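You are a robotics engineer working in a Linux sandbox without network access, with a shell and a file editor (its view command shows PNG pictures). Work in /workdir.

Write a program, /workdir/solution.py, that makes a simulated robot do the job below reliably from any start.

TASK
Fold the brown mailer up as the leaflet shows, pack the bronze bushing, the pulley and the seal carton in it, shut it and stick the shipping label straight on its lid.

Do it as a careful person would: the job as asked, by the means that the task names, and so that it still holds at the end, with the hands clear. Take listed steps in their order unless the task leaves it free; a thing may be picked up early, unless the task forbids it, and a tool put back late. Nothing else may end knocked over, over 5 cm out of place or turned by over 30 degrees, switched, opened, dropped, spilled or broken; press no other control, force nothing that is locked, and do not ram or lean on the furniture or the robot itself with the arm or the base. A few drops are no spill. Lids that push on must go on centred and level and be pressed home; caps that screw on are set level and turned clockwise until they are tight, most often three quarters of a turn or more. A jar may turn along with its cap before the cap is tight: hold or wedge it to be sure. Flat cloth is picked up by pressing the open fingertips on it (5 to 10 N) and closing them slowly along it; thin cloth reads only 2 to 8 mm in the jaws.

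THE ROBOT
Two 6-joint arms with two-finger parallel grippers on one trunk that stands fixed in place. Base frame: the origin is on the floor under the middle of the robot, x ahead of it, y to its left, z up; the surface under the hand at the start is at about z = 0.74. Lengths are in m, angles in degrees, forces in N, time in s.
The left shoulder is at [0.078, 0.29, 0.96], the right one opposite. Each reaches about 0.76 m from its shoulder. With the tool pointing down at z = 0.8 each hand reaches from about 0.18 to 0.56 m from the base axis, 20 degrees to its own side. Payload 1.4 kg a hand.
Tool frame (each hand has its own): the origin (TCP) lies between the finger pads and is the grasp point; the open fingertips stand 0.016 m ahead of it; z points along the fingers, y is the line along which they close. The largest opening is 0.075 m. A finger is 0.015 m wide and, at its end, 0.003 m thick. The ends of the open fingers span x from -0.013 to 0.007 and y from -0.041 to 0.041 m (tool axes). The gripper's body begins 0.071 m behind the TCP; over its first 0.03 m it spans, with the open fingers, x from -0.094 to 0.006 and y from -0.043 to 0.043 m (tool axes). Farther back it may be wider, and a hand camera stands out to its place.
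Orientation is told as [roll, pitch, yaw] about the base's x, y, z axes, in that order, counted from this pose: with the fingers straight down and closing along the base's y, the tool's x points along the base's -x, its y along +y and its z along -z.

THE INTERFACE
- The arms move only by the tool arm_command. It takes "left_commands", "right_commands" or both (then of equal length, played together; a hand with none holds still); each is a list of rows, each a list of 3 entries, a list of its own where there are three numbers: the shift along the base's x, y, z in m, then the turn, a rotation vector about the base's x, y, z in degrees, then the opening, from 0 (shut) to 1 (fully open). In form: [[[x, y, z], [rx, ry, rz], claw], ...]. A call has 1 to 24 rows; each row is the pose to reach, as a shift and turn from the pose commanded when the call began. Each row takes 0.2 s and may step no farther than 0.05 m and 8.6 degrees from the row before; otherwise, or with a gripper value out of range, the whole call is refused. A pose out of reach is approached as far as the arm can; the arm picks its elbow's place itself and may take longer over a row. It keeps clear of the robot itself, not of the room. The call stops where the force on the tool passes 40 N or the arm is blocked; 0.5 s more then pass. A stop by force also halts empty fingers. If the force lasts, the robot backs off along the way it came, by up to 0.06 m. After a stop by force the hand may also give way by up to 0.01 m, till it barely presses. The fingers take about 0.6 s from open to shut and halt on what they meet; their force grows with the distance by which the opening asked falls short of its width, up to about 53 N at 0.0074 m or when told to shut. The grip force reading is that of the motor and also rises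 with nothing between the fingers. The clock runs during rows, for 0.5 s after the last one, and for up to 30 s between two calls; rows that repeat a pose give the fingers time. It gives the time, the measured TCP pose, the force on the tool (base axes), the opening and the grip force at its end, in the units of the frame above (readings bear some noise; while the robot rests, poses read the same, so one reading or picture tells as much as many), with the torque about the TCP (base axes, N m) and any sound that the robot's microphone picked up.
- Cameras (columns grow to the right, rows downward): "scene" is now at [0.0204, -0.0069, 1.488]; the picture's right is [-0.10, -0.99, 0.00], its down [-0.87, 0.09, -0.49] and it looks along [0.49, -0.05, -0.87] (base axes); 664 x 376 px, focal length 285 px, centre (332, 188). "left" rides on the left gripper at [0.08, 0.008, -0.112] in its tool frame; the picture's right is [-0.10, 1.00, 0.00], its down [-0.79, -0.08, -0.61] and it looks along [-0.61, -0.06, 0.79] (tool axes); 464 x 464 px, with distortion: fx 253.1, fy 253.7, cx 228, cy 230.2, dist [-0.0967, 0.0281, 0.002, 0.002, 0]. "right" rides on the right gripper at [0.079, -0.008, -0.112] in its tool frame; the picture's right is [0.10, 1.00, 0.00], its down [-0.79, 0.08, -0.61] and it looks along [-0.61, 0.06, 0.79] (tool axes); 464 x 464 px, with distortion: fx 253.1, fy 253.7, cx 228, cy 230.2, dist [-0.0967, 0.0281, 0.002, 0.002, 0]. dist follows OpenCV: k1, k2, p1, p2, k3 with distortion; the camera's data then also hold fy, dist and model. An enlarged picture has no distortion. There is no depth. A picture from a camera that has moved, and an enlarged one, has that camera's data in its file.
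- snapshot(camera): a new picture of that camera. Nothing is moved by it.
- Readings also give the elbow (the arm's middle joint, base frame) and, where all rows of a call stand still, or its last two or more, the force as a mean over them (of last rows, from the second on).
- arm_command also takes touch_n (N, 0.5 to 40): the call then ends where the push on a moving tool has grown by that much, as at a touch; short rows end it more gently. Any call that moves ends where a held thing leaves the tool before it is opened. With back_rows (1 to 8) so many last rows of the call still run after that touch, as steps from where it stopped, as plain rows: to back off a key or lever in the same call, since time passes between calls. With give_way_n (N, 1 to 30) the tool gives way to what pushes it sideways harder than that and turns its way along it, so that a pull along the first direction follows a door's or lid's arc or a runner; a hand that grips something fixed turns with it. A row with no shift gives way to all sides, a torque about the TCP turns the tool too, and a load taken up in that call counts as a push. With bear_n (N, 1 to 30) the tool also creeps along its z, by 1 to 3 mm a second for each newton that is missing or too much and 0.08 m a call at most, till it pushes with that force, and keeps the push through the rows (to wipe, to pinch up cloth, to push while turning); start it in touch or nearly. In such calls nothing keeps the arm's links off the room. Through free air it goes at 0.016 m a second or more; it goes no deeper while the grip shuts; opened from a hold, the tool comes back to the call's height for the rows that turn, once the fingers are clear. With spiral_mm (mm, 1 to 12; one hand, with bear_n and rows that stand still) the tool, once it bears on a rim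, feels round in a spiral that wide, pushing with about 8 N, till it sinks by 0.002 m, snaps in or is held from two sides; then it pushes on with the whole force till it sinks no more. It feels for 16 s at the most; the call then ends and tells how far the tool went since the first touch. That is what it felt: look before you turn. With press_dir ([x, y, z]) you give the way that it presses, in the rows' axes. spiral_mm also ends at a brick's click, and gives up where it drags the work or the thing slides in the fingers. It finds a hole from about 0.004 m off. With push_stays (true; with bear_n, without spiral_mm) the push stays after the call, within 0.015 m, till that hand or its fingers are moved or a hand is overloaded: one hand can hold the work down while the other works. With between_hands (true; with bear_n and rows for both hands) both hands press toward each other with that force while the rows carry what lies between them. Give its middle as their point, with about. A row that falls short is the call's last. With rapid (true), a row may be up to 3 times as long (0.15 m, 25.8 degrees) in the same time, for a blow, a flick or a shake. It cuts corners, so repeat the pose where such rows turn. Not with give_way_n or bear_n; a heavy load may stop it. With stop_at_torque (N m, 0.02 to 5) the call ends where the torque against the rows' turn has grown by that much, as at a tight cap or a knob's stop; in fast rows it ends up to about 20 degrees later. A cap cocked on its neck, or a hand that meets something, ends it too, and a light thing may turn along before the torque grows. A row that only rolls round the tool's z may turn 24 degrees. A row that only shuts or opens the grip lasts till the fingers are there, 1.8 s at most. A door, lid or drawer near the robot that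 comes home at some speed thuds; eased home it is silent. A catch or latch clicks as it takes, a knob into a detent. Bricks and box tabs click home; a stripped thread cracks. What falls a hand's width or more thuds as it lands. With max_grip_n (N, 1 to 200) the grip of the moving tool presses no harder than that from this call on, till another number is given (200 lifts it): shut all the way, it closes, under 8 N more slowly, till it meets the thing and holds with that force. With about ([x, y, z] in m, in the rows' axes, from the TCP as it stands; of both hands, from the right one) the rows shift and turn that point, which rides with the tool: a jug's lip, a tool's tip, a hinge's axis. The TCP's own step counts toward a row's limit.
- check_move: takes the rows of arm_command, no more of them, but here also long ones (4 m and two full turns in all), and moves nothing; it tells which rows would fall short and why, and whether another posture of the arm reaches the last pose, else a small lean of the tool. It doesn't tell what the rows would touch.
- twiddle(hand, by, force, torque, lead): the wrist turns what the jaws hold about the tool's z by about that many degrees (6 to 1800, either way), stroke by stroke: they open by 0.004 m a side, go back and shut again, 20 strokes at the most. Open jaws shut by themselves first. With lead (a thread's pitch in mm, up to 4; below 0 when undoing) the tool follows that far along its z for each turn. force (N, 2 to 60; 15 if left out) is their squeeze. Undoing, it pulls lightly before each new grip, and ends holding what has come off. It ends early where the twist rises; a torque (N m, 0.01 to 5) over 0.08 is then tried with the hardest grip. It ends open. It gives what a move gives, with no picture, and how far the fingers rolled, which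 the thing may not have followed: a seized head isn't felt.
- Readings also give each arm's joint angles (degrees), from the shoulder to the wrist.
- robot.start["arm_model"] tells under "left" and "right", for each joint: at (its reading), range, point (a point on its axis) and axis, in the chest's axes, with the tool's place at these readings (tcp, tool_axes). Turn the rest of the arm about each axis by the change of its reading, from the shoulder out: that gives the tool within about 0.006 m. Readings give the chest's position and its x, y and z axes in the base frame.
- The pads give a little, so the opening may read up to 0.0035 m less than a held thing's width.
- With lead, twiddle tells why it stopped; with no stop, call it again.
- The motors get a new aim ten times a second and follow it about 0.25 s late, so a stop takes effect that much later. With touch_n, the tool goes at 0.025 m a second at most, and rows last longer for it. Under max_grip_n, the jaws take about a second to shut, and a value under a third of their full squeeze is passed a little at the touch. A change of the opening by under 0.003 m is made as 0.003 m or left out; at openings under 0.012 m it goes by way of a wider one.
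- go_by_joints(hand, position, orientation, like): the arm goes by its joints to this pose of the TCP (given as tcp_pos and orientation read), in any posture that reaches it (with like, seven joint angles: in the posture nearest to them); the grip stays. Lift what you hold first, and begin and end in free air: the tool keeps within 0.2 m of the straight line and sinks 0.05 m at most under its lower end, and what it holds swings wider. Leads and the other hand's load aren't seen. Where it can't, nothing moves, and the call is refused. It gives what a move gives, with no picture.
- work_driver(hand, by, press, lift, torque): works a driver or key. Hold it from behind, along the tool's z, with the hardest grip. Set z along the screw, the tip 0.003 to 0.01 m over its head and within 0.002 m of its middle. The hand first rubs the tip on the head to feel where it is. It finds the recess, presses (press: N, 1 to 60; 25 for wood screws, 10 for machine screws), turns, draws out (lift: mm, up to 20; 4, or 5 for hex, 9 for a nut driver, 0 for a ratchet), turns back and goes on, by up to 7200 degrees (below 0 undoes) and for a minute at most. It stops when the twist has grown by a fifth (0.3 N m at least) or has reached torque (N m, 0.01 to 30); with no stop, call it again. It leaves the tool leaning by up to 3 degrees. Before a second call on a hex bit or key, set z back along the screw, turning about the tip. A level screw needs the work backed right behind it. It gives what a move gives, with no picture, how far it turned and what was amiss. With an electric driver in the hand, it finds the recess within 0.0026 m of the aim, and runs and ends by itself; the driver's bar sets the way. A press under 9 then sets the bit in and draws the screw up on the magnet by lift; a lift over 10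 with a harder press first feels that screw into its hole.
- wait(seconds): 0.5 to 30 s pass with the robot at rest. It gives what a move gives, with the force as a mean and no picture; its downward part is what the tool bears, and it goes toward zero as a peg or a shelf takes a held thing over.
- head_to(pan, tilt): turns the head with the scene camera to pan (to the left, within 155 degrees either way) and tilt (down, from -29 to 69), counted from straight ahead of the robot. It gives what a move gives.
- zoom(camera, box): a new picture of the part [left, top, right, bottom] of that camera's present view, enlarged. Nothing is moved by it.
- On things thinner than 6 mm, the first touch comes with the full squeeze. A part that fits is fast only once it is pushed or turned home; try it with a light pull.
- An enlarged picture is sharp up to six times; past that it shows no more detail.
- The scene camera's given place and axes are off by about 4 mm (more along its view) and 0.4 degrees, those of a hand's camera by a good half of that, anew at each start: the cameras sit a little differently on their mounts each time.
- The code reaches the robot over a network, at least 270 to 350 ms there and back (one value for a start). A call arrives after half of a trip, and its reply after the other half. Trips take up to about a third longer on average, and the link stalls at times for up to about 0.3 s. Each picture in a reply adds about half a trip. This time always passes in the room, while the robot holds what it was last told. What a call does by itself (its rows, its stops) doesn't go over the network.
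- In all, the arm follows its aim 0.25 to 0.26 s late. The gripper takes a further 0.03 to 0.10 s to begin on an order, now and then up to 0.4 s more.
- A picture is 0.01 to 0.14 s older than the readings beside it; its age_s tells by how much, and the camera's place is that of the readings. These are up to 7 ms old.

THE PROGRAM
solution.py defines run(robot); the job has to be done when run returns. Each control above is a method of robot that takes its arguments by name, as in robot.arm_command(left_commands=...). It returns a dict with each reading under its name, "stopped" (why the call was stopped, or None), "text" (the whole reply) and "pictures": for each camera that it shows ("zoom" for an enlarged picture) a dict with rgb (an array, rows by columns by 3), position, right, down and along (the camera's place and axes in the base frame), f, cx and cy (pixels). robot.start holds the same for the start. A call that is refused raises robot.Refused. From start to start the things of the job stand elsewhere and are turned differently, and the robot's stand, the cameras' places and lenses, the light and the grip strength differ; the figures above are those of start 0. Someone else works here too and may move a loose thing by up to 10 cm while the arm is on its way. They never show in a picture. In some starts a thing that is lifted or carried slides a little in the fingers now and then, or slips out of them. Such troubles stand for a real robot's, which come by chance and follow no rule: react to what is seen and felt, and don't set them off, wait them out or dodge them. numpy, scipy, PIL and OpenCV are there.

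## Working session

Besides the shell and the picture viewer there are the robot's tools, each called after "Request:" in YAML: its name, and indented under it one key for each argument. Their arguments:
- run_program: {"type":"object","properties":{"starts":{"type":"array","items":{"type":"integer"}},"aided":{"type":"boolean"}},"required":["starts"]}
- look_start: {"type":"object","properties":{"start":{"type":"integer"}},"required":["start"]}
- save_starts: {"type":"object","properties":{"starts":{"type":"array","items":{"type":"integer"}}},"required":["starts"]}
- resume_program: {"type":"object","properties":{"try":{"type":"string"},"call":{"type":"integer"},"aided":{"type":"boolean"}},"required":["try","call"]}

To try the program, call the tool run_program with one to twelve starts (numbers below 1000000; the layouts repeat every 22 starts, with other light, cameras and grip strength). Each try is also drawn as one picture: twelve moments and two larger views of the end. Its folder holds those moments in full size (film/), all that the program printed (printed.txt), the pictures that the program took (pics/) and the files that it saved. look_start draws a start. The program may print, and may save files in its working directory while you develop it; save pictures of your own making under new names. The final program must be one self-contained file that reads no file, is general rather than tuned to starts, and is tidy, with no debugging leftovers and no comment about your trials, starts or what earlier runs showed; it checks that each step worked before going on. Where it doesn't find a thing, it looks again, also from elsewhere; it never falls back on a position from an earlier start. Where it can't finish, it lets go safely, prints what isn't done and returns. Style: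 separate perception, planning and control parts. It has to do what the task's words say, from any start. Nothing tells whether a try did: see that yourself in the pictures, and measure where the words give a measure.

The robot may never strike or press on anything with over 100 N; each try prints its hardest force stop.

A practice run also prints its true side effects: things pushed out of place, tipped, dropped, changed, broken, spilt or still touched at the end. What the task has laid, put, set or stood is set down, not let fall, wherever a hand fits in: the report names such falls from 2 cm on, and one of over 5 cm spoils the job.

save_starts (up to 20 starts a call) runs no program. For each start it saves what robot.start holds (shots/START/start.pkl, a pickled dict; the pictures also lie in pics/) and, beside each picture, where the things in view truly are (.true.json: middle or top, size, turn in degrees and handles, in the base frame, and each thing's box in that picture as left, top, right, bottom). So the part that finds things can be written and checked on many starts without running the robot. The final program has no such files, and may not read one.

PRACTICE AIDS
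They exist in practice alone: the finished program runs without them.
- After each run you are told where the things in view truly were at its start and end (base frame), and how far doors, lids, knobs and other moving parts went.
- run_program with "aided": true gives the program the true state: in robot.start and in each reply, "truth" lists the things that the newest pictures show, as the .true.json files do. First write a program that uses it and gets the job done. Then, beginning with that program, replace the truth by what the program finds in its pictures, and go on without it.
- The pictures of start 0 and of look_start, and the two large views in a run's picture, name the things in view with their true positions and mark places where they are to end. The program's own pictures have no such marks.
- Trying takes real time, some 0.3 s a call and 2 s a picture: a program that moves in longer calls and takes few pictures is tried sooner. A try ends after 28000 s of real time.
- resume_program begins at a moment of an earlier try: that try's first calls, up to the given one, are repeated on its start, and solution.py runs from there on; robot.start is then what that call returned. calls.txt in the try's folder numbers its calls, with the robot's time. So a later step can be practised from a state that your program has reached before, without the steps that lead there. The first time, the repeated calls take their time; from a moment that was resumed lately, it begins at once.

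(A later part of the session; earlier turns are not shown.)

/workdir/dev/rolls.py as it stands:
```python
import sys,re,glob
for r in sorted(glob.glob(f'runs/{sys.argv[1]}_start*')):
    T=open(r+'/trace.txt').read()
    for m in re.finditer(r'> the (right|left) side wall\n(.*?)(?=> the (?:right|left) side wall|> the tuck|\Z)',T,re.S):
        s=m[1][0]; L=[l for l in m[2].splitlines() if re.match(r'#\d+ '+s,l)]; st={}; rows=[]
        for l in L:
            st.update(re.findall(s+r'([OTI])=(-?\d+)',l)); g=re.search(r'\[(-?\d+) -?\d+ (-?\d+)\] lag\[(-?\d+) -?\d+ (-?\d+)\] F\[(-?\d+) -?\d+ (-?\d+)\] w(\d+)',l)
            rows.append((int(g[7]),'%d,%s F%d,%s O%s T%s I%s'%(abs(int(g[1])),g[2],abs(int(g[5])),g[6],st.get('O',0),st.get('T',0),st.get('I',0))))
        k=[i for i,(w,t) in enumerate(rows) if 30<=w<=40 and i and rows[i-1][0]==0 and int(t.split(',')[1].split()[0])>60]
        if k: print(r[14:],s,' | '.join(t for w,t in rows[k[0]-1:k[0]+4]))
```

```bash
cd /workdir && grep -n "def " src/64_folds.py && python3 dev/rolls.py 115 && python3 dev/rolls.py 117
```

```text
13:def far_spots(side):
18:def touch_on(mailer, panel, spot, folds, force=0.0, shapes=None):
25:def coming_to(touch, far=0.07):
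38:    def aim(self, tilt, width, shift=NO_PUSH, push=NO_PUSH):
42:    def hovering(self):
45:    def leaving(self):
58:def plan_pinch(planner, mailer, crease):
75:def best_option(options):
82:def back_wall_touches(mailer):
87:    def arc(angle):
100:def front_wall_touches(mailer):
104:    def arc(angle):
117:def fold_reached(mailer, crease, tip):
126:def nudge_touches(mailer, end, x, height, goal):
132:    def touch(angle, force=0.0):
140:def ear_touches(mailer, side, end):
149:    def spot(out, up):
152:    def touch(angle):
171:def side_chain(side, outer, top, inner):
175:def rolled_side(side):
179:def roll_touches(planner, mailer, side):
189:    def touch(spot, *folds):
193:    def short_of(touch, shape):
220:def astride_attitudes(planner, mailer, side):
228:def astride_touches(planner, mailer, side):
233:def roll_jaws(mailer, side, last):
237:    def jaws(inner, height, outer, inward=0.0, down=0.0):
247:def rehook(mailer, side, axes):
257:def wall_grip(mailer, x, camera, lean, push=NO_PUSH):
262:def plan_shift(planner, mailer, stand):
275:def holder_room(planner, mailer, hand):
280:def plan_wall_hold(planner, mailer, hand, others):
290:def twisting(flap, stages, pushes, spot, slant, camera):
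301:def plan_tuck(planner, mailer, hand, others, top=138):
315:def plan_wing(planner, mailer, side, others, top=82):
331:def wing_touches(mailer, side):
344:def astride(mailer, front, rear, camera, lean, push=NO_PUSH):
355:def shutting(mailer):
363:    def add(lid, tuck, down_flap, off_flap, tuck_force, lid_force):
389:def plan_shut(planner, mailer):
403:def backing_touches(mailer, hand, end):
409:def press_touches(mailer):
431:def radius_of(name):
436:def above(aim, height):
441:def plan_take(planner, name, headings):
453:def plan_put(planner, name, take, places, width):
468:def plan_carry(planner, name, places, opening):
479:def outline_in(mailer, name, sighting):
485:def is_inside(mailer, sighting):
489:def way_from_flaps(mailer, name, sighting):
495:def slots_for(belief, name):
505:def sliding_touches(mailer, sighting, way):
518:def label_grip(label, along, free, skew, lean, camera):
525:def peeling(label, skew, lean, camera):
534:def label_place(mailer):
538:def laying(mailer, skew, lean, camera):
543:def slipping_off(mailer, last):
548:def dabs(planner, mailer):
555:def plan_label(planner, mailer):
570:def swivelled(mailer, degrees):
576:def swivel_touches(mailer, degrees):
579:    def touch(angle, gap=0.0):
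101 r 90,81 F7,1 O91 T4 I20 | 108,81 F1,2 O91 T12 I24 | 105,80 F6,7 O91 T16 I27 | 83,61 F4,3 O91 T86 I29 | 85,57 F3,2 O89 T93 I29
101 l 91,82 F3,2 O91 T7 I20 | 105,82 F1,-0 O91 T18 I27 | 100,78 F3,7 O91 T34 I33 | 94,68 F2,6 O91 T76 I30 | 89,61 F0,4 O91 T89 I30
102 r 90,82 F6,3 O91 T5 I19 | 106,83 F2,1 O91 T12 I26 | 104,81 F8,8 O91 T19 I31 | 83,62 F4,3 O91 T86 I33 | 85,60 F4,2 O91 T86 I35
102 l 90,82 F3,2 O91 T8 I21 | 105,82 F1,1 O91 T20 I26 | 101,79 F3,7 O91 T32 I32 | 90,66 F1,5 O91 T79 I29 | 87,60 F0,4 O91 T87 I29
106 r 89,83 F5,1 O91 T7 I22 | 104,84 F1,3 O91 T18 I28 | 100,79 F5,5 O91 T34 I33 | 96,72 F2,10 O91 T63 I33 | 96,69 F3,15 O91 T67 I39
106 l 89,82 F2,1 O91 T8 I22 | 102,82 F1,2 O91 T18 I29 | 96,77 F2,5 O91 T35 I36 | 93,68 F1,5 O91 T66 I33 | 92,63 F1,5 O91 T84 I31
111 r 89,81 F6,2 O91 T6 I22 | 104,82 F2,2 O91 T16 I28 | 100,80 F5,6 O91 T24 I33 | 91,65 F0,5 O91 T83 I29 | 87,60 F2,4 O91 T86 I36
111 l 90,81 F4,3 O91 T7 I20 | 102,82 F0,2 O91 T24 I29 | 98,78 F4,7 O91 T31 I33 | 94,68 F2,7 O91 T72 I30 | 90,59 F0,4 O91 T92 I29
113 r 90,81 F6,1 O90 T5 I22 | 105,82 F2,3 O90 T15 I30 | 102,78 F7,6 O90 T24 I36 | 94,68 F4,5 O90 T72 I32 | 86,56 F1,4 O90 T94 I32
124 r 91,80 F6,3 O91 T4 I25 | 110,82 F2,3 O91 T8 I28 | 107,80 F7,7 O91 T10 I28 | 104,79 F9,10 O91 T24 I33 | 100,74 F11,16 O91 T66 I27
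124 r 77,80 F4,1 O90 T47 I26 | 90,80 F4,1 O85 T52 I33 | 86,71 F3,3 O85 T66 I39 | 89,64 F4,2 O85 T78 I41 | 90,63 F5,2 O85 T78 I41
124 l 92,80 F3,2 O91 T6 I20 | 108,81 F2,2 O91 T16 I26 | 105,79 F4,8 O91 T20 I28 | 91,66 F2,5 O91 T81 I28 | 87,59 F0,4 O91 T88 I30
127 r 90,81 F6,2 O91 T7 I25 | 105,83 F1,2 O91 T16 I31 | 102,79 F7,6 O91 T22 I37 | 89,64 F3,4 O91 T76 I33 | 87,58 F2,2 O91 T85 I37
127 l 89,82 F2,3 O91 T8 I23 | 102,83 F1,2 O91 T23 I29 | 96,75 F2,5 O91 T45 I34 | 94,68 F2,6 O91 T72 I31 | 90,61 F0,5 O91 T89 I31
31 r 91,78 F4,1 O90 T4 I19 | 107,80 F2,2 O90 T11 I24 | 105,78 F7,5 O90 T13 I24 | 100,75 F7,9 O90 T32 I29 | 78,51 F0,3 O88 T95 I31
31 l 92,81 F3,3 O90 T7 I20 | 107,82 F2,1 O90 T19 I26 | 103,77 F3,8 O90 T33 I31 | 91,65 F2,5 O90 T80 I28 | 89,61 F0,4 O90 T88 I28
32 r 90,81 F4,2 O91 T6 I21 | 106,82 F2,2 O91 T13 I27 | 104,79 F7,7 O91 T22 I32 | 91,65 F3,5 O91 T81 I29 | 85,54 F3,2 O89 T97 I32
32 l 90,80 F3,1 O91 T7 I21 | 102,83 F1,1 O91 T18 I29 | 97,78 F3,7 O91 T28 I34 | 93,68 F3,6 O91 T63 I32 | 90,60 F2,4 O91 T85 I32
35 r 90,81 F7,2 O91 T6 I21 | 107,81 F1,3 O91 T13 I26 | 104,80 F7,6 O91 T17 I28 | 89,66 F4,4 O91 T83 I28 | 83,53 F3,1 O91 T92 I35
35 l 90,81 F3,1 O91 T6 I20 | 104,82 F1,0 O91 T18 I28 | 100,79 F4,8 O91 T24 I33 | 91,67 F1,6 O91 T75 I31 | 87,59 F1,4 O91 T90 I31
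113 r 89,81 F6,2 O90 T6 I23 | 101,82 F1,2 O90 T24 I30 | 99,78 F6,6 O90 T33 I34 | 83,63 F1,4 O90 T79 I32 | 84,58 F3,2 O90 T87 I32
113 l 89,82 F6,0 O91 T7 I20 | 93,83 F0,1 O91 T31 I32 | 89,77 F2,5 O91 T41 I32 | 88,69 F0,6 O91 T59 I32 | 89,62 F1,4 O91 T77 I32
124 r 79,78 F4,0 O1 T-16 I41 | 98,81 F4,-1 O1 T-16 I41 | 98,72 F3,1 O1 T-16 I41 | 97,66 F3,0 O1 T-16 I41 | 97,60 F3,-0 O1 T-16 I41
124 r 78,77 F3,-1 O1 T-16 I42 | 96,84 F4,-0 O1 T-16 I42 | 97,70 F1,1 O1 T-16 I42 | 97,63 F4,-0 O1 T-16 I42 | 93,61 F2,0 O1 T-16 I42
124 r 79,80 F2,-0 O0 T-4 I54 | 96,80 F4,-0 O0 T-4 I54 | 97,69 F0,1 O0 T-4 I54 | 97,64 F3,-0 O0 T-4 I54 | 96,61 F3,1 O0 T-4 I54
124 r 78,82 F3,-0 O0 T-5 I54 | 97,82 F3,0 O0 T-5 I54 | 99,69 F1,1 O0 T-5 I54 | 96,63 F3,0 O0 T-5 I54 | 93,62 F3,1 O0 T-5 I54
124 r 79,80 F2,-0 O0 T-5 I54 | 96,81 F3,0 O0 T-5 I54 | 96,72 F0,1 O0 T-5 I54 | 97,64 F1,1 O0 T-5 I54 | 96,59 F4,-0 O0 T-5 I54
205 r 88,81 F6,1 O91 T4 I18 | 101,84 F2,2 O91 T17 I29 | 98,81 F4,5 O91 T22 I32 | 83,65 F0,4 O91 T78 I30 | 83,58 F4,1 O91 T91 I30
205 l 90,82 F5,1 O91 T9 I22 | 93,83 F1,2 O91 T31 I34 | 89,76 F1,4 O91 T45 I34 | 89,68 F0,4 O91 T65 I34 | 88,63 F1,4 O91 T76 I34
21 r 90,81 F8,3 O91 T6 I18 | 106,82 F0,2 O91 T19 I23 | 102,81 F8,6 O91 T24 I23 | 97,74 F8,9 O91 T65 I25 | 97,73 F6,14 O91 T67 I25
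21 r 78,81 F5,1 O88 T52 I18 | 96,83 F3,1 O82 T55 I22 | 94,73 F1,4 O80 T70 I27 | 94,67 F2,5 O80 T82 I27 | 93,66 F1,8 O80 T82 I30
21 l 88,83 F5,0 O90 T11 I29 | 91,83 F0,1 O90 T33 I37 | 87,76 F1,4 O90 T42 I37 | 88,68 F1,4 O90 T60 I37 | 89,62 F0,4 O90 T71 I37
```

```bash
cd /workdir && cat src/70_steps.py
```

```text
# ======================================================================================
# The job, step by step
# ======================================================================================


class Job:
    def __init__(self, robot):
        self.belief = Belief()
        self.rig = Rig(robot, self.belief)
        self.eyes = Eyes(self.rig, self.belief)
        self.planner = Planner(self.rig.arms, self.belief)
        self.hands = Hands(self.rig, self.planner)
        self.doubted = {}  # sightings of things that a hand's camera did not bear out
        self.pinch_tilts = {}  # for each flap, how the jaws are tilted as they press beside it
        self.label_grip = None  # how the right hand holds the label, while it does
        self.label_pressed = False

    def steps(self):
        return [
            ("finding the mailer, the parts and the label", self.get_bearings),
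            ("making room for the work", self.make_room),
            ("folding the front and back walls", self.fold_walls),
            ("folding the ears", self.fold_ears),
            ("rolling the side walls", self.roll_sides),
            ("folding the tuck flap and the wings", self.fold_lid_flaps),
            ("packing the parts", self.pack),
            ("shutting the lid", self.shut),
            ("sticking the label on", self.label),
        ]

    @property
    def mailer(self):
        return self.belief.mailer()

    def achieve(self, goal, done, action, *arguments, tries=5):
        """Repeat an action, with a look at the mailer after it, till its goal is met."""
        for _ in range(tries):
            if done():
                return
            try:
                action(*arguments)
                self.hands.retire()
            except Failure as trouble:
                print(f"Trouble with {goal}: {trouble}")
                self.hands.recover()
            self.planner.target = None
            self.eyes.look()
        if not done():
            raise Failure(f"{goal} did not come right")

    def fold(self, crease, least, action, *arguments):
        self.achieve(f"the {crease}", lambda: self.mailer.angles[crease] > least, action, *arguments)

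    def confirm(self, planned):
        """Make sure, with a hand about to touch it, that the mailer lies where the plan has it."""
        self.eyes.glance()
        if not Stand.of(planned).holds(self.mailer, 0.008, 4):
            raise Failure("the mailer has been moved")

    def confirm_thing(self, hand, name):
        """Make sure, with the camera of the hand that is about to take it, that a thing lies where it was seen.

        A doubt is settled if the head's camera has found the thing at the same place again since.
        """
        seen, doubted = self.belief.things[name], self.doubted.get(name)
        near = self.eyes.sight_from(hand, name, seen.place, 0.03)
        if doubted is not None and np.linalg.norm(doubted.place - seen.place) < 0.006:
            return near or seen
        if near is None or np.linalg.norm(near.place - seen.place) > 0.016 or name == CARTON and abs(sin(near.yaw - seen.yaw)) > 0.25:
            self.doubted[name] = seen
            raise Failure(f"the {name} may have been moved")
        return near

    # ---------------------------------------------------------------------- finding things

    def get_bearings(self):
        self.rig.swing({hand: [rest_aim(hand)] for hand in HANDS})
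        self.eyes.find_flat_blank()
        for hand in HANDS:
            self.calibrate(hand)
        self.belief.fix_calibration()
        for name in (LABEL, *PARTS):
            self.eyes.find(name)
        self.eyes.look()

    def calibrate(self, hand):
        rig, colours = self.rig, []
        rig.swing({hand: [ready_aim(hand)]})
        for aim in calibration_aims(rig.arms[hand], rig.arms[other(hand)], self.mailer, self.belief.table, 9):
            try:
                rig.swing({hand: [aim]}, hold=3)
            except Stopped:
                rig.swing({hand: [ready_aim(hand)]}, hold=2)
                rig.resync(hand)
                continue
            colours += filter(None, [self.eyes.calibrate_with(hand)])
            if len(colours) == 6:
                break
        rig.swing({hand: [ready_aim(hand), rest_aim(hand)]})
        if len(colours) < 3:
            raise Failure(f"the {hand} hand's camera does not find the mailer")
        self.belief.colours[hand] = Colours(*np.median(colours, axis=0))

    # ---------------------------------------------------------------------- moving the mailer

    def make_room(self):
        goal = stand_for_tuck(self.belief)
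        zone = work_zone(self.belief, drag_route(self.belief, goal))
        for name in sorted(PARTS, key=lambda name: -room_from(zone, self.belief.things[name].place)):
            self.achieve(f"setting the {name} aside", lambda: self.is_aside(name, zone), self.set_aside, name, zone)

    def drag_to(self, goal, shift=0.012, degrees=4):
        def arrived():
            return goal.holds(self.mailer, shift, degrees)

        self.achieve("dragging the blank", arrived, self.drag_along, goal, arrived, tries=8)

    def drag_along(self, goal, arrived):
        for _ in range(4):
            self.drag(*plan_leg(self.planner, goal))
            if arrived():
                return

    def drag(self, goal, aims):
        """Press two fingertips on the flat blank and lead it toward a stand."""
        rig, planned, down = self.rig, self.mailer, -DRAG_FORCE * UP
        for hand in HANDS:
            if rig.arms[hand].pose()[0][2] < TABLE_Z + 0.15:
                self.hands.travel(hand, ready_aim(hand))
        for hand, aim in aims.items():
            self.hands.travel(hand, raised(aim, DRAG_HOVER))
        self.confirm(planned)
        rig.move_together({hand: [raised(aim, 8 * MM)] for hand, aim in aims.items()}, hold=1)
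        rig.move_together({hand: [aim, Aim(push=down)] for hand, aim in aims.items()}, step=5 * MM, hold=1)
        for _ in range(2):
            paths = {hand: drag_path(aim, Stand.of(self.mailer), goal) for hand, aim in aims.items()}
            self.belief.expect_place(0.01, 3, goal[:2], goal.yaw)
            rig.move_together(paths, step=30 * MM, spin=8, hold=1)
            aims = {hand: path[-1] for hand, path in paths.items()}
            self.eyes.glance()
            if goal.holds(self.mailer, 0.008, 3) or not goal.holds(self.mailer, 0.025, 8):
                break
        tips = {hand: arm.pose()[0] for hand, arm in rig.arms.items()}
        rig.move_together({hand: [Aim(tip, push=down), Aim(), Aim(tip + 0.01 * UP)] for hand, tip in tips.items()})
        for hand, arm in rig.arms.items():
            self.hands.withdraw(hand, clear_of(arm.aim()).tip - arm.aim().tip)

    def shift_to(self, stand, within=0.012):
        self.achieve("shifting the mailer", lambda: stand.holds(self.mailer, within, 4), self.shift, stand)

    def shift(self, stand):
        """Take the mailer by its front wall and slide it to a stand."""
        planned = self.mailer
        hand, aims = plan_shift(self.planner, planned, stand)
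        self.hands.travel(hand, drawn_back(aims[0], 0.05))
        self.confirm(planned)
        self.rig.approach(hand, aims[0])
        self.hands.grip(hand, 15)
        self.belief.expect_place(0.01, 3, stand[:2], stand.yaw)
        if "front wall" in self.belief.springy:
            self.belief.expect({"front wall": 88})
        self.rig.move(hand, *[raised(aim, 4 * MM)._replace(width=0.0) for aim in aims], Aim(aims[-1].tip), hold=2)
        self.hands.release(hand)

    # ---------------------------------------------------------------------- folding

    def held_stroke(self, hand, touches, spots, force, shapes=(), sequel=lambda last: []):
        """Hold the bottom down with the other hand at one of some spots. Returns the aims of a stroke."""
        planner, planned, holder = self.planner, self.mailer, other(hand)
        aims = sum(planner.stroke(hand, touches(planned), planner.idle(holder)), [])
        aim = planner.hold(holder, [planned.at(*spot, 2.8) for spot in spots], force,
                           [planned] + [planned.folded(folds) for folds in shapes], planner.swept(hand, aims + sequel(aims[-1])))
        self.hands.hover(holder, aim)
        self.confirm(planned)
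        self.hands.hold_down(holder, aim, force)
        self.eyes.glance()
        return planner.stroke(hand, touches(self.mailer))

    def bend_up(self, crease):
        """Give a flat flap enough of a bend for a finger to get under it."""
        rig, planned, down = self.rig, self.mailer, -PINCH_FORCE * UP
        hand, pinch = plan_pinch(self.planner, planned, crease)
        self.hands.travel(hand, pinch.hovering())
        self.confirm(planned)
        pinch = pinch._replace(hinge=pinch.hinge + self.mailer.origin - planned.origin)
        wide = min(pinch.length + 0.014, JAW_SPAN)
        inward, level = -pinch.outward * (wide - pinch.length) / 2, self.pinch_tilts.get(crease, -3)
        rig.move(hand, pinch.aim(level, wide, inward + 6 * MM * UP), hold=2)
        rig.settle(hand)
        rig.move(hand, pinch.aim(level, wide, inward), Aim(push=down), step=3 * MM, hold=1)
        before = rig.arms[hand].pose()[0]
        self.belief.expect({crease: 0.42 * (pinch.tilt - 6)})
        width = self.hands.grip(hand, 12, 0.02, down)
        inward = inward + pinch.outward * (wide - width) / 2
        if width < pinch.length - 0.012:
            inner_slid = (rig.arms[hand].pose()[0] - before) @ pinch.outward > 0
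            self.pinch_tilts[crease] = level + (5 if inner_slid else -3)
            raise Failure("a finger has slid over the flap")
        lift = [pinch.aim(tilt, width, inward, down)._replace(width=None) for tilt in np.linspace(level + 3, pinch.tilt, 6)]
        rig.move(hand, *lift, spin=8, hold=1, may_slip=1)
        tip, axes = rig.arms[hand].pose()
        parting = pinch.aim(pinch.tilt, wide).tip - pinch.aim(pinch.tilt, rig.arms[hand].width).tip
        rig.move(hand, Aim(tip + parting, axes, wide, down), step=3 * MM, hold=1, may_slip=2, max_grip_n=200)
        self.hands.gripping.discard(hand)
        rig.move(hand, *self.hands.ease(hand), pinch.leaving())

    def fold_walls(self):
        self.fold("tuck flap", 12, self.bend_up_at, stand_for_tuck(self.belief), 0.025, "tuck flap")
        self.fold("front wall", 10, self.bend_up_at, stand_for_walls(self.belief), 0.015, "front wall")
        self.fold("back wall", 74, self.raise_back_wall)
        self.fold("front wall", 74, self.raise_front_wall)

    def bend_up_at(self, stand, within, crease):
        self.drag_to(stand, within, within / (3 * MM))
        self.bend_up(crease)

    def raise_back_wall(self):
        if self.mailer.angles["back wall"] < 25:
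            self.drag_to(stand_for_walls(self.belief), 0.02, 5)
        spots = [(x, -24) for x in (-20, 0, 20)]
        phases = self.held_stroke("left", back_wall_touches, spots, 20, [{"back wall": 160, "lid": -58}])
        rest = {"back wall": 92, "lid": -23, "tuck flap": 20, "left back ear": -38, "right back ear": -40}
        self.raise_wall("left", "back wall", phases, rest, self.mailer.way(-0.07, 0, 0.01))

    def raise_front_wall(self):
        spots = itertools.product((-122, -108), (20, 28))
        shapes = [{"front wall": angle} for angle in (75, 100, 130)] + [{"front wall": 158, "left front ear": -75, "right front ear": -75}]
        phases = self.held_stroke("right", front_wall_touches, spots, 22, shapes)
        self.raise_wall("right", "front wall", phases, {"front wall": 96, "left front ear": -42, "right front ear": -42})

    def raise_wall(self, hand, wall, phases, rest, away=None):
        """Swing a wall up and press it far past upright, against its ears, till the crease has set."""
        rig, mailer = self.rig, self.mailer
        entry, lift, swing, crease = phases
        self.hands.enter(hand, entry)
        self.belief.expect(rest)
        if lift:
            rig.move(hand, lift[0], step=8 * MM, hold=2)
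            rig.move(hand, *lift[1:], step=9 * MM)
        offset = self.hands.follow(hand, swing)
        for aim, force in zip(crease, (12, 18, 20)):
            toward = unit(aim.push)
            offset = offset - toward * (offset @ toward)
            rig.move(hand, aim._replace(tip=aim.tip + offset, push=force * toward), step=8 * MM, hold=2)
        for force in (24, 28, 32):
            rig.wait(2)
            if fold_reached(mailer, wall, rig.arms[hand].pose()[0]) > 158:
                break
            rig.move(hand, Aim(push=force * toward), hold=1)
        rig.wait(6)
        self.hands.retrace(hand, swing + crease, away)
        self.hands.let_go(other(hand))

    def fold_ears(self):
        for side, end in itertools.product(HANDS, ("back", "front")):
            self.fold(f"{side} {end} ear", 80, self.fold_ear, side, end)

    def fold_ear(self, side, end):
        ear, wall = f"{side} {end} ear", end + " wall"
        self.shift_to(stand_for_sides(self.belief), 0.02)
        self.achieve(f"easing the {wall}", lambda: self.mailer.angles[wall] < 85, self.nudge, side, end, 55, 48, 77)
        entry, swing, crease = self.held_stroke(side, lambda mailer: ear_touches(mailer, side, end), far_spots(side), 15)
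        self.hands.enter(side, entry)
        self.belief.expect({ear: 5, wall: None})
        self.hands.follow(side, swing, stride=2, limit=0.0, blocked=0.018)
        if crease:
            self.belief.expect({ear: 95, wall: 76})
            self.hands.follow(side, crease, stride=3, limit=0.0, blocked=0.024)
        self.rig.wait(1)
        self.hands.retrace(side, (swing + crease)[-7:])
        self.hands.let_go(other(side))

    def nudge(self, hand, end, x, height, goal):
        shapes = [{end + " wall": angle} for angle in (goal, (goal + self.mailer.angles[end + " wall"]) / 2)]
        entry, push = self.held_stroke(hand, lambda mailer: nudge_touches(mailer, end, SIGN[hand] * x, height, goal), far_spots(hand), 12, shapes)
        self.hands.enter(hand, entry)
        self.belief.expect({end + " wall": goal})
        self.rig.move(hand, *push, step=5 * MM, hold=2)
        self.hands.press_to(hand, push[-1], unit(push[-1].push))
        self.hands.retrace(hand, entry[-1:] + push[:1])
        self.hands.let_go(other(hand))

    def set_wall_upright(self, end):
        if self.mailer.angles[end + " wall"] > 90:
            self.nudge("right", end, 55, 48, 86)
        else:
            self.nudge("right", end, *((75, 35, 95) if end == "back" else (35, 45, 91)))

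    def roll_sides(self):
        for side in ("right", "left"):
            self.achieve(f"the {side} side wall", lambda: self.is_rolled(side), self.roll, side)
        self.belief.hold_fast({"front wall": 90, "back wall": 90})

    def is_rolled(self, side):
        return side + " outer wall" not in self.belief.springy and self.mailer.angles[side + " outer wall"] > 80

    def bend_of(self, side):
        """The angle between a side's outer wall and its inner one."""
< truncated lines 301-356 >
...he foot of a doubled side wall, then take it higher up and push it down, till it clicks."""
        rig, hands, arm = self.rig, self.hands, self.rig.arms[hand]

        def sink(forces):
            for force in forces:
                if not clicked() and arm.pose()[0][2] > TABLE_Z + 0.011:
                    rig.move(hand, Aim(np.r_[arm.aim().tip[:2], arm.pose()[0][2] - 4 * MM], push=-force * UP), step=4 * MM, hold=1, may_slip=3)

        sink((6, 10))
        hands.grip(hand, 25)
        for force in (11, 15, 18):
            hands.relax(hand)
            if clicked():
                return
            hands.open(hand, 0.02)
            rig.move(hand, Aim(np.r_[arm.pose()[0][:2], TABLE_Z + 0.026]), step=6 * MM, hold=1, may_slip=3)
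            hands.grip(hand, force)
            sink((force + 3, force + 8, min(force + 13, 27)))
        hands.relax(hand)

    def hold_front_wall(self, hand, others):
        planned = self.mailer
        aim = plan_wall_hold(self.planner, planned, hand, others)
        self.hands.hover(hand, aim)
        self.confirm(planned)
        self.hands.holder = hand
        self.rig.approach(hand, aim._replace(push=NO_PUSH))
        self.hands.grip(hand, 30)
        self.rig.move(hand, Aim(push=aim.push), hold=1)
        self.eyes.glance()

    def fold_lid_flaps(self):
        self.fold("tuck flap", 60, self.twist, "left", plan_tuck, {"tuck flap": 71, "lid": -30})
        for side in HANDS:
            self.fold(side + " lid wing", 82, self.fold_wing, side)

    def twist(self, hand, plan, rest):
        """Take a flap of the lid in the jaws and bend it over while the other hand holds the box."""
        self.shift_to(stand_for_lid(self.belief), 0.02)
        rig, planner, holder = self.rig, self.planner, other(hand)
        self.hold_front_wall(holder, planner.swept(hand, plan(planner, self.mailer, hand, holder_room(planner, self.mailer, holder))))
        coming, first, *bend, last = plan(planner, self.mailer, hand, None)
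        self.hands.enter(hand, [coming._replace(width=0.04), first._replace(width=0.04)])
        self.belief.expect(rest)
        self.hands.grip(hand, 25)
        bend = [aim._replace(width=None) for aim in bend]
        rig.move(hand, *bend, spin=7, hold=5)
        rig.move(hand, *bend[-2:-4:-1], last._replace(width=None), spin=7, hold=1)
        self.hands.release(hand, 0.03)
        self.hands.release(holder)

    def fold_wing(self, side):
        planner, holder, wing = self.planner, other(side), side + " lid wing"
        self.fold(wing, 28, self.twist, side, plan_wing, {wing: 41, "lid": None})
        self.shift_to(stand_for_lid(self.belief), 0.02)
        phases = planner.stroke(side, wing_touches(self.mailer, side), holder_room(planner, self.mailer, holder))
        self.hold_front_wall(holder, planner.swept(side, sum(phases, [])))
        entry, fold = planner.stroke(side, wing_touches(self.mailer, side))
        self.hands.enter(side, entry)
        self.belief.expect({wing: 93, "lid": -35, "tuck flap": None})
        self.hands.follow(side, fold, stride=2, limit=0.008)
        self.hands.retrace(side, fold[-9:])
        self.hands.release(holder)

    # ---------------------------------------------------------------------- the parts

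    def is_aside(self, name, zone):
        """Whether a part is out of the way and can be taken with a nearly upright hand."""
        place = self.belief.things[name].place
        return room_from(zone, place) > 0.045 and np.hypot(*(place - CHAINS["left"].base)[:2]) < 0.55

    def set_aside(self, name, zone):
        self.eyes.find(name)
        self.carry(name, parking_places(self.belief, zone, name)[:3], 0.03, 0.035)
        self.hands.retire()
        self.eyes.find(name)

    def pack(self):
        for name in PARTS:
            self.achieve(f"packing the {name}", lambda: is_inside(self.mailer, self.belief.things[name]), self.pack_part, name)
        for name in PARTS:
            self.eyes.find(name)
            self.achieve(f"getting the {name} off the wall", lambda: not self.way_from_flaps(name).any(), self.slide_part, name)

    def way_from_flaps(self, name):
        return way_from_flaps(self.mailer, name, self.belief.things[name])

    def pack_part(self, name):
        if not is_inside(self.mailer, self.eyes.find(name)):
            self.shift_to(stand_for_lid(self.belief), 0.025)
            self.carry(name, slots_for(self.belief, name), 0.004, 0.1)
            self.hands.retire()
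            self.eyes.find(name)

    def slide_part(self, name):
        self.planner.target, way = name, self.way_from_flaps(name)
        hand = "right" if way[0] < 0 else "left"
        entry, draw = self.planner.stroke(hand, sliding_touches(self.mailer, self.belief.things[name], way))
        self.hands.enter(hand, entry)
        self.rig.move(hand, *draw, step=3 * MM, hold=2)
        self.hands.press_to(hand, draw[-1], unit(self.mailer.way(*way)))
        self.hands.let_go(hand)
        self.hands.retire()
        self.eyes.find(name)

    def carry(self, name, places, opening, height):
        """Take a part with the left hand and set it down at one of some places, coming down from a height."""
        rig, hands, arm = self.rig, self.hands, self.rig.arms["left"]
        self.planner.target, planned, sighting = name, self.mailer, self.belief.things[name]
        take, put, width = plan_carry(self.planner, name, places, opening)
        hands.travel("left", drawn_back(take, 0.08)._replace(width=JAW_SPAN), hold=3)
        near = self.confirm_thing("left", name)
        steepness = np.interp(-take.axes[2, 2], [cos(36), cos(12)], [0, 0.8])  # a low view tells little of the distance
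        take = take._replace(tip=take.tip + steepness * (near.place - sighting.place), width=JAW_SPAN)
        self.grasp(name, take, width)
        try:
            rig.move("left", Aim(take.tip + 0.01 * UP), Aim(take.tip + 0.035 * UP), step=10 * MM, hold=1)
            if abs(arm.width - width) > 5 * MM:
                raise Failure(f"the {name} is not square in the grip")
            hands.travel("left", above(put, height))
            if height > 0.05:
                self.confirm(planned)
            self.set_down(put, height, width)
        except Failure:
            if "left" in hands.gripping and arm.width > width - 0.01:
                hands.back_out("left")
                hands.travel("left", above(take, 0.035))
                self.set_down(take, 0.035, width)
            raise
        self.belief.things[name] = sighting._replace(place=min(places, key=lambda place: np.linalg.norm(place - put.tip)))

    def grasp(self, name, take, width):
        """Feel for the table with the open fingers on both sides of a part, and shut them at the height that suits it."""
        rig, arm, height = self.rig, self.rig.arms["left"], GRIP_HEIGHTS[name]
        low = raised(take, -height)
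        rig.approach("left", raised(low, 9 * MM))
        rig.move("left", raised(low, -2 * MM)._replace(push=-2 * UP), step=4 * MM, hold=2)
        table = arm.pose()[0][2]
        if table > low.tip[2] + 9 * MM:
            raise Failure(f"a finger has come down on the {name}")
        push = NO_PUSH if height else -1.5 * UP
        self.hands.follow("left", [Aim(np.r_[take.tip[:2], table + height], push=push)] * (2 if height else 1), limit=0.006)
        for _ in range(3):
            if self.hands.grip("left", 10, push=push) < width + 6 * MM:
                break
            rig.move("left", raised(arm.aim(), 1.5 * MM), hold=1)  # the fingers may be stuck on the table
        if name != CARTON:
            self.hands.grip("left", 200, push=push)
        if abs(arm.width - width) > 6 * MM:
            raise Failure(f"the {name} is not square in the grip")

    def set_down(self, aim, height, width):
        rig = self.rig
        rig.approach("left", above(aim, 0.6 * height))
        if rig.arms["left"].width < width - 0.01:
            raise Failure("the part has slipped out")
        rig.move("left", Aim(aim.tip + 0.01 * UP), hold=1)
        rig.move("left", Aim(aim.tip), step=4 * MM, hold=1, may_slip=1)
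        self.hands.open("left", rig.arms["left"].width + (0.009 if height > 0.05 else 0.025))
        rig.move("left", above(aim, max(height, 0.05)))

    # ---------------------------------------------------------------------- the lid and the label

    def shut(self):
        self.fold_lid_flaps()
        self.achieve("the lid", self.is_shut, self.shut_lid, tries=6)

    def is_shut(self):
        return self.mailer.angles["lid"] > 86

    def shut_lid(self):
        if self.mailer.angles["lid"] > 58:
            self.press_lid()
        else:
            self.swing_lid_down()

    def swing_lid_down(self):
        """Swing the lid down with one hand while the other keeps the box from sliding.

        An open lid pulls the box forward; one that has been bent over before lets it be pushed back.
        """
        rig, hands, planned = self.rig, self.hands, self.mailer
        hand, (coming, *aims) = plan_shut(self.planner, planned)
        backer, end = other(hand), "front" if planned.angles["lid"] < 20 else "back"
        count = DRAWING_STAGES if end == "front" else len(aims)
        entry, = self.planner.stroke(backer, backing_touches(planned, backer, end), self.planner.swept(hand, aims[:count]))
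        hands.travel(backer, entry[0])
        hands.travel(hand, coming)
        self.confirm(planned)
        hands.holder = backer
        rig.move(backer, *entry[1:-1])
        rig.approach(backer, entry[-1])
        rig.approach(hand, drawn_back(aims[0], 0.012)._replace(push=NO_PUSH))
        self.belief.expect({"lid": 78, "tuck flap": 100})
        offset = hands.follow(hand, aims[:count], limit=0.015, step=8 * MM, blocked=0.03)
        hands.retrace(backer, entry)
        hands.travel(backer, rest_aim(backer))
        hands.follow(hand, aims[count:], limit=0.015, step=8 * MM, offset=offset)
        rig.wait(1)
        hands.let_go(hand)

    def press_lid(self, hand="left"):
        planned = self.mailer
        entry, push = self.planner.stroke(hand, press_touches(planned))
        self.hands.travel(hand, entry[0])
        self.confirm(planned)
        self.rig.approach(hand, entry[-1])
        self.hands.follow(hand, push, limit=0.006, step=5 * MM)
        self.rig.wait(2)
        self.belief.expect({"lid": 88})
        self.hands.let_go(hand)

    def label(self):
        self.achieve("turning the box for the label", self.suits_label, self.swivel)
        self.achieve("taking the label", lambda: self.label_grip is not None, self.take_label)
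        self.achieve("laying the label", lambda: self.label_grip is None, self.lay_label)
        self.achieve("pressing the label on", lambda: self.label_pressed, self.dab_label)
        self.achieve("the lid", self.is_shut, self.shut_lid)
        goal = label_place(self.mailer)
        label = self.eyes.spot(LABEL, goal.place)
        if label.quality < 0.5 or abs(sin(label.yaw - goal.yaw)) > sin(6) or np.linalg.norm(label.place - goal.place) > 0.015:
            raise Failure("the label is not straight on the lid")

    def suits_label(self):
        """Whether the wrist can both take the label as the feeder offers it and lay it on the box as that stands."""
        return plan_label(self.planner, self.mailer)[0] < plan_label(self.planner, swivelled(self.mailer, 25))[0] + 8

    def swivel(self):
        planned, goal = self.mailer, swivelled(self.mailer, 25)
        entry, push = self.planner.stroke("right", swivel_touches(planned, 25))
        self.hands.travel("right", entry[0])
        self.confirm(planned)
        self.belief.expect_place(0.015, 8, goal.origin[:2], goal.yaw)
        self.rig.move("right", *entry[1:])
        self.rig.move("right", *push, step=8 * MM, hold=2)
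        self.hands.withdraw("right", goal.way(0, -0.015, 0.06))

    def take_label(self):
        """Grip a corner that stands out of the feeder and peel the label off its liner from the side."""
        rig, hands = self.rig, self.hands
        label = self.eyes.find(LABEL)
        cost, (before, take, shut, rolled, *lifts), grip = plan_label(self.planner, self.mailer)
        require_room("right", cost)
        self.planner.target = LABEL
        hands.travel("right", raised(before, 0.03), hold=3)
        self.confirm_thing("right", LABEL)
        rig.move("right", before, hold=2)
        rig.approach("right", take)
        rig.move("right", shut._replace(width=0.012), hold=1)
        hands.grip("right", 40)
        rig.move("right", rolled, spin=3, hold=2)
        hands.follow("right", lifts, step=6 * MM, blocked=0.012)
        hands.keeping = "right"
        try:
            hands.retire()
        except Failure:
            hands.recover()
        if self.eyes.spot(LABEL, label.place, 0.03).quality > 0.6:
            hands.keeping = None
            raise Failure("the label has stayed in its feeder")
        self.label_grip = grip

    def lay_label(self):
        """Lay the label down from its far edge, hold it there and slip the fingers off."""
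        rig, hands = self.rig, self.hands
        hands.travel("right", raised(laying(self.mailer, *self.label_grip)[0], 0.05))
        self.eyes.glance()
        mailer = self.mailer
        aims = laying(mailer, *self.label_grip)
        leaving = slipping_off(mailer, aims[-1])
        press = self.planner.hold("left", [mailer.at(LABEL_X + x, 22, LID_TOP) for x in (-20, -10, 0)], 6, [mailer],
                                  self.planner.swept("right", aims[-1:] + leaving))
        rig.approach("right", raised(aims[0], 8 * MM))
        hands.keeping = self.label_grip = None
        for aim in aims:
            rig.move("right", aim, step=4 * MM, hold=2, may_slip=1)
        hands.hover("left", press)
        hands.hold_down("left", press, 6)
        rig.move("right", Aim(aims[-1].tip + 4 * MM * UP), may_slip=1)
        hands.open("right", 0.012)
        rig.move("right", *leaving, step=6 * MM, hold=1)
        hands.let_go("left")
        hands.travel("left", rest_aim("left"))

    def dab_label(self):
        planned = self.mailer
        aims = dabs(self.planner, planned)
        self.hands.hover("left", aims[0])
        self.confirm(planned)
        for aim in aims:
            self.rig.move("left", raised(aim, 0.012))
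            self.rig.move("left", aim, Aim(push=-5 * UP), Aim(push=-5 * UP), Aim(push=-5 * UP), Aim(), raised(aim, 0.012), step=6 * MM)
        self.label_pressed = True
        self.hands.let_go("left")


def run(robot):
    job = Job(robot)
    steps = job.steps()
    for number, (_, step) in enumerate(steps):
        try:
            step()
        except Failure as trouble:
            job.hands.keeping = None
            job.hands.recover()
            print(f"Stopped: {trouble}. Not done: {', '.join(name for name, _ in steps[number:])}.")
            return
    print("The mailer is folded, packed, shut and labelled.")
```

```bash
cd /workdir && sed -n 298,360p src/70_steps.py; sed -n 168,256p src/64_folds.py
```

```text
    def bend_of(self, side):
        """The angle between a side's outer wall and its inner one."""
        return self.mailer.angles[side + " wall top"] + self.mailer.angles[side + " inner wall"]

    def roll(self, side):
        """Stand a side up, roll its end over the ears and push it down inside till its tabs click."""
        rig, hands = self.rig, self.hands
        self.shift_to(stand_for_sides(self.belief), 0.02)
        if self.mailer.angles[side + " outer wall"] > 35 and self.bend_of(side) > 75:
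            down, out = self.hook_again(side)
        else:
            down, out = self.hook(side)
        clicks = rig.clicks
        try:
            self.belief.expect({**rolled_side(side), **side_chain(side, 62, 57, 50)})
            hands.follow(side, down, stride=2, limit=0.0, step=5 * MM, blocked=0.022)
            self.latch(side, lambda: rig.clicks > clicks)
        finally:
            if rig.clicks > clicks:
                self.belief.hold_fast(rolled_side(side))
        hands.open(side, 0.03)
        rig.move(side, *out, may_slip=3)
        hands.let_go(other(side))

    def hook(self, side):
        """Lift a side and press its end level over the ears. Returns the aims that take it down, and those out."""
        rig, hands = self.rig, self.hands
        if not self.is_rolled(other(side)):
            for end in ("back", "front"):
                self.achieve(f"righting the {end} wall", lambda: 83 < self.mailer.angles[end + " wall"] < 97, self.set_wall_upright, end)
        if self.mailer.angles[side + " outer wall"] < 8:
            self.achieve(f"the {side} inner wall", lambda: self.bend_of(side) > 9, self.bend_up, side + " inner wall")
            self.shift_to(stand_for_sides(self.belief), 0.02)
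        entry, lift = self.held_stroke(side, lambda mailer: roll_touches(self.planner, mailer, side), far_spots(side), 16,
                                       sequel=lambda last: sum(roll_jaws(self.mailer, side, last), []))
        over, level, down, out = roll_jaws(self.mailer, side, lift[-1])
        hands.enter(side, entry)
        self.belief.expect(side_chain(side, 45, 10, 20))
        rig.move(side, lift[0], step=8 * MM, hold=1)
        hands.follow(side, lift[1:], stride=3, limit=0.0, step=12 * MM)
        if self.rig.arms[side].pose()[0][2] < TABLE_Z + 0.06:
            raise Failure("the finger did not get under the side")
        offset = hands.follow(side, lift[-1:] * 2, limit=0.01, step=4 * MM)
        offset = hands.follow(side, over, stride=3, limit=0.012, offset=offset)
        hands.follow(side, level, step=4 * MM, offset=offset)
        return down, out

    def hook_again(self, side):
        _, (above,) = self.held_stroke(side, lambda mailer: astride_touches(self.planner, mailer, side), far_spots(side), 16,
                                       sequel=lambda last: sum(roll_jaws(self.mailer, side, last), []))
        first, *standing = rehook(self.mailer, side, above.axes)
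        self.hands.enter(side, [drawn_back(first, 0.05), first])
        self.rig.move(side, *standing, step=6 * MM, hold=1, may_slip=3)
        _, _, down, out = roll_jaws(self.mailer, side, above)
        return down[1:], out

    def latch(self, hand, clicked):
        """Squeeze the foot of a doubled side wall, then take it higher up and push it down, till it clicks."""
        rig, hands, arm = self.rig, self.hands, self.rig.arms[hand]

        def sink(forces):
            for force in forces:
ROLL_Y = -22


def side_chain(side, outer, top, inner):
    return {side + " outer wall": outer, side + " wall top": top, side + " inner wall": inner}


def rolled_side(side):
    return {**side_chain(side, 90, 82, 98), side + " front ear": 90, side + " back ear": 90}


def roll_touches(planner, mailer, side):
    """Entry under the side's bent end, and the lift that stands the side up with its end hooked inward.

    A finger that slid inward under load would buckle the side; so it lifts the end, lets it spring back and takes it farther in.
    An end that is bent sharply would only fold over, but it lets the finger far in at once.
    """
    sign, inner, inward = SIGN[side], side + " inner wall", mailer.way(-SIGN[side], 0, 0)
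    outer, top, end = (mailer.angles[crease] for crease in side_chain(side, 0, 0, 0))
    bent, sharp = top + end, max(top, end, top + end) > 34

    def touch(spot, *folds):
        shape = side_chain(side, *folds[:2], folds[2] + np.interp(folds[0], [6, 40], [20, 0]) * (spot > 30))
        return touch_on(mailer, inner, (sign * (163 + spot), ROLL_Y), side_chain(side, *folds), 40 / spot, [shape])

    def short_of(touch, shape):
        return touch._replace(place=touch.place - 0.012 * touch.toward, mailers=[shape], force=0.0)

    rises = ((6, 2, bent + 8), (14, 4, bent + 10), (24, 7, 30), (36, 10, 32), (48, 12, 34), (58, 12, 34))
    stands = ((18, 36, 6, 24), (18, 50, 10, 28), (20, 64, 14, 32), (24, 78, 18, 36), (27, 88, 22, 36))
    if sharp:
        top = np.clip(top, 6, 45)
        stands = [(15, angle, top, np.clip(bent + 12, 55, 80) - top) for angle in (6, 14, 24, 36, 50, 64, 78, 88)]
    lift = [touch(*stand) for stand in stands if stand[1] > min(outer, 75) + 3]
    lift[-1] = lift[-1]._replace(attitudes=astride_attitudes(planner, mailer, side))
    shallow = outer < 20 and not sharp
    if shallow:
        sprung = mailer.folded(side_chain(side, 27, 4, 19))
        again = [short_of(touch(spot, 27, 4, 19), sprung) for spot in (44, 18)]
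        lift = [touch(44, *folds) for folds in rises if folds[0] > outer + 3] + [touch(44, 40, 8, 26)] + again + lift
    if outer < 8:
        edge, sloping = 163 + 62.6 * cos(bent), ATTITUDES[ATTITUDES[:, :, 2] @ inward > sin(30)]
        entry = coming_to(Touch(mailer.at(sign * (edge + 10), ROLL_Y, 7), [mailer], inward, attitudes=sloping), 0.05)[::2]
        under = mailer.at(sign * (176 if sharp else edge - np.interp(bent, [12, 25], [5, 13])), ROLL_Y, 7)
        lift = [Touch(under, [mailer.folded(side_chain(side, 0, 0, max(bent + 8, 55 * sharp)))], inward)] + lift
        lift[:4] = [touch._replace(attitudes=sloping) for touch in lift[:4]]
    else:
        first = touch_on(mailer, inner, (sign * (207 if shallow else 181), ROLL_Y), {})
        entry, lift = coming_to(short_of(first, mailer), 0.05)[::2], [first] + lift
    return [entry, lift]


def astride_attitudes(planner, mailer, side):
    """The attitudes in which the jaws fit over a rolled side wall."""
    astride = np.array([mailer.tool((0, -sin(lean), cos(lean)), (0, camera, 0)) for lean in (0, 7, 14) for camera in (-1, 1)])
    tips = np.tile(mailer.at(SIGN[side] * 90, ROLL_Y, 24), (len(astride), 1))
    costs = planner.costs(side, tips, astride, 0.016, [mailer.folded(rolled_side(side))], planner.idle(other(side)))[0]
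    return astride[costs <= costs.min() + 2]


def astride_touches(planner, mailer, side):
    """No entry and no lift, but a place over a side wall that is rolled already."""
    return [[], [Touch(mailer.at(SIGN[side] * 90, ROLL_Y, 90), [mailer], attitudes=astride_attitudes(planner, mailer, side))]]


def roll_jaws(mailer, side, last):
    """From the lift's last aim: opening over the hooked end, pressing it level, and taking it down inside."""
    sign = SIGN[side]

    def jaws(inner, height, outer, inward=0.0, down=0.0):
        return Aim(mailer.at(sign * (inner + outer) / 2, ROLL_Y, height), last.axes, (outer - inner) * MM, mailer.way(-sign * inward, 0, -down))

    x, _, z = (last.tip - mailer.origin) @ mailer.axes / MM * [sign, 1, 1]
    over = [jaws(x, z, x + width, 1.5, 2) for width in (12, 24, 36)]
    level = [jaws(78, 76, 112, 1.5, 4), jaws(78, 69, 112, 1.5, 5), jaws(77, 62, 112, 1.5, 5)]
    down = [jaws(72, 54, 110, 0, 3), jaws(68, 44, 108, 0, 2), jaws(68, 30, 104, 0, 2), jaws(68, 18, 101, 0, 2), jaws(68, 9, 100, 0, 3), jaws(72, 8, 100, 0, 2)]
    return over, level, down, [jaws(74, 95, 104)]


def rehook(mailer, side, axes):
    """Tilted jaws that come astride a side which has sprung open again, and stand it up."""
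    sign, outer, aims = SIGN[side], side + " outer wall", []
    for angle, tilt in [(angle, 118 - angle) for angle in np.linspace(min(mailer.angles[outer], 90) - 8, 89, 4)] + [(89, 0)]:
        rotation = turn(mailer.way(0, sign, 0), tilt)
        place = mailer.folded({outer: angle}).on_panel(outer, sign * 146, ROLL_Y, -1.4)
        aims.append(Aim(place + rotation @ mailer.way(-sign * 0.018, 0, 0), rotation @ axes, 0.036))
    return aims
```

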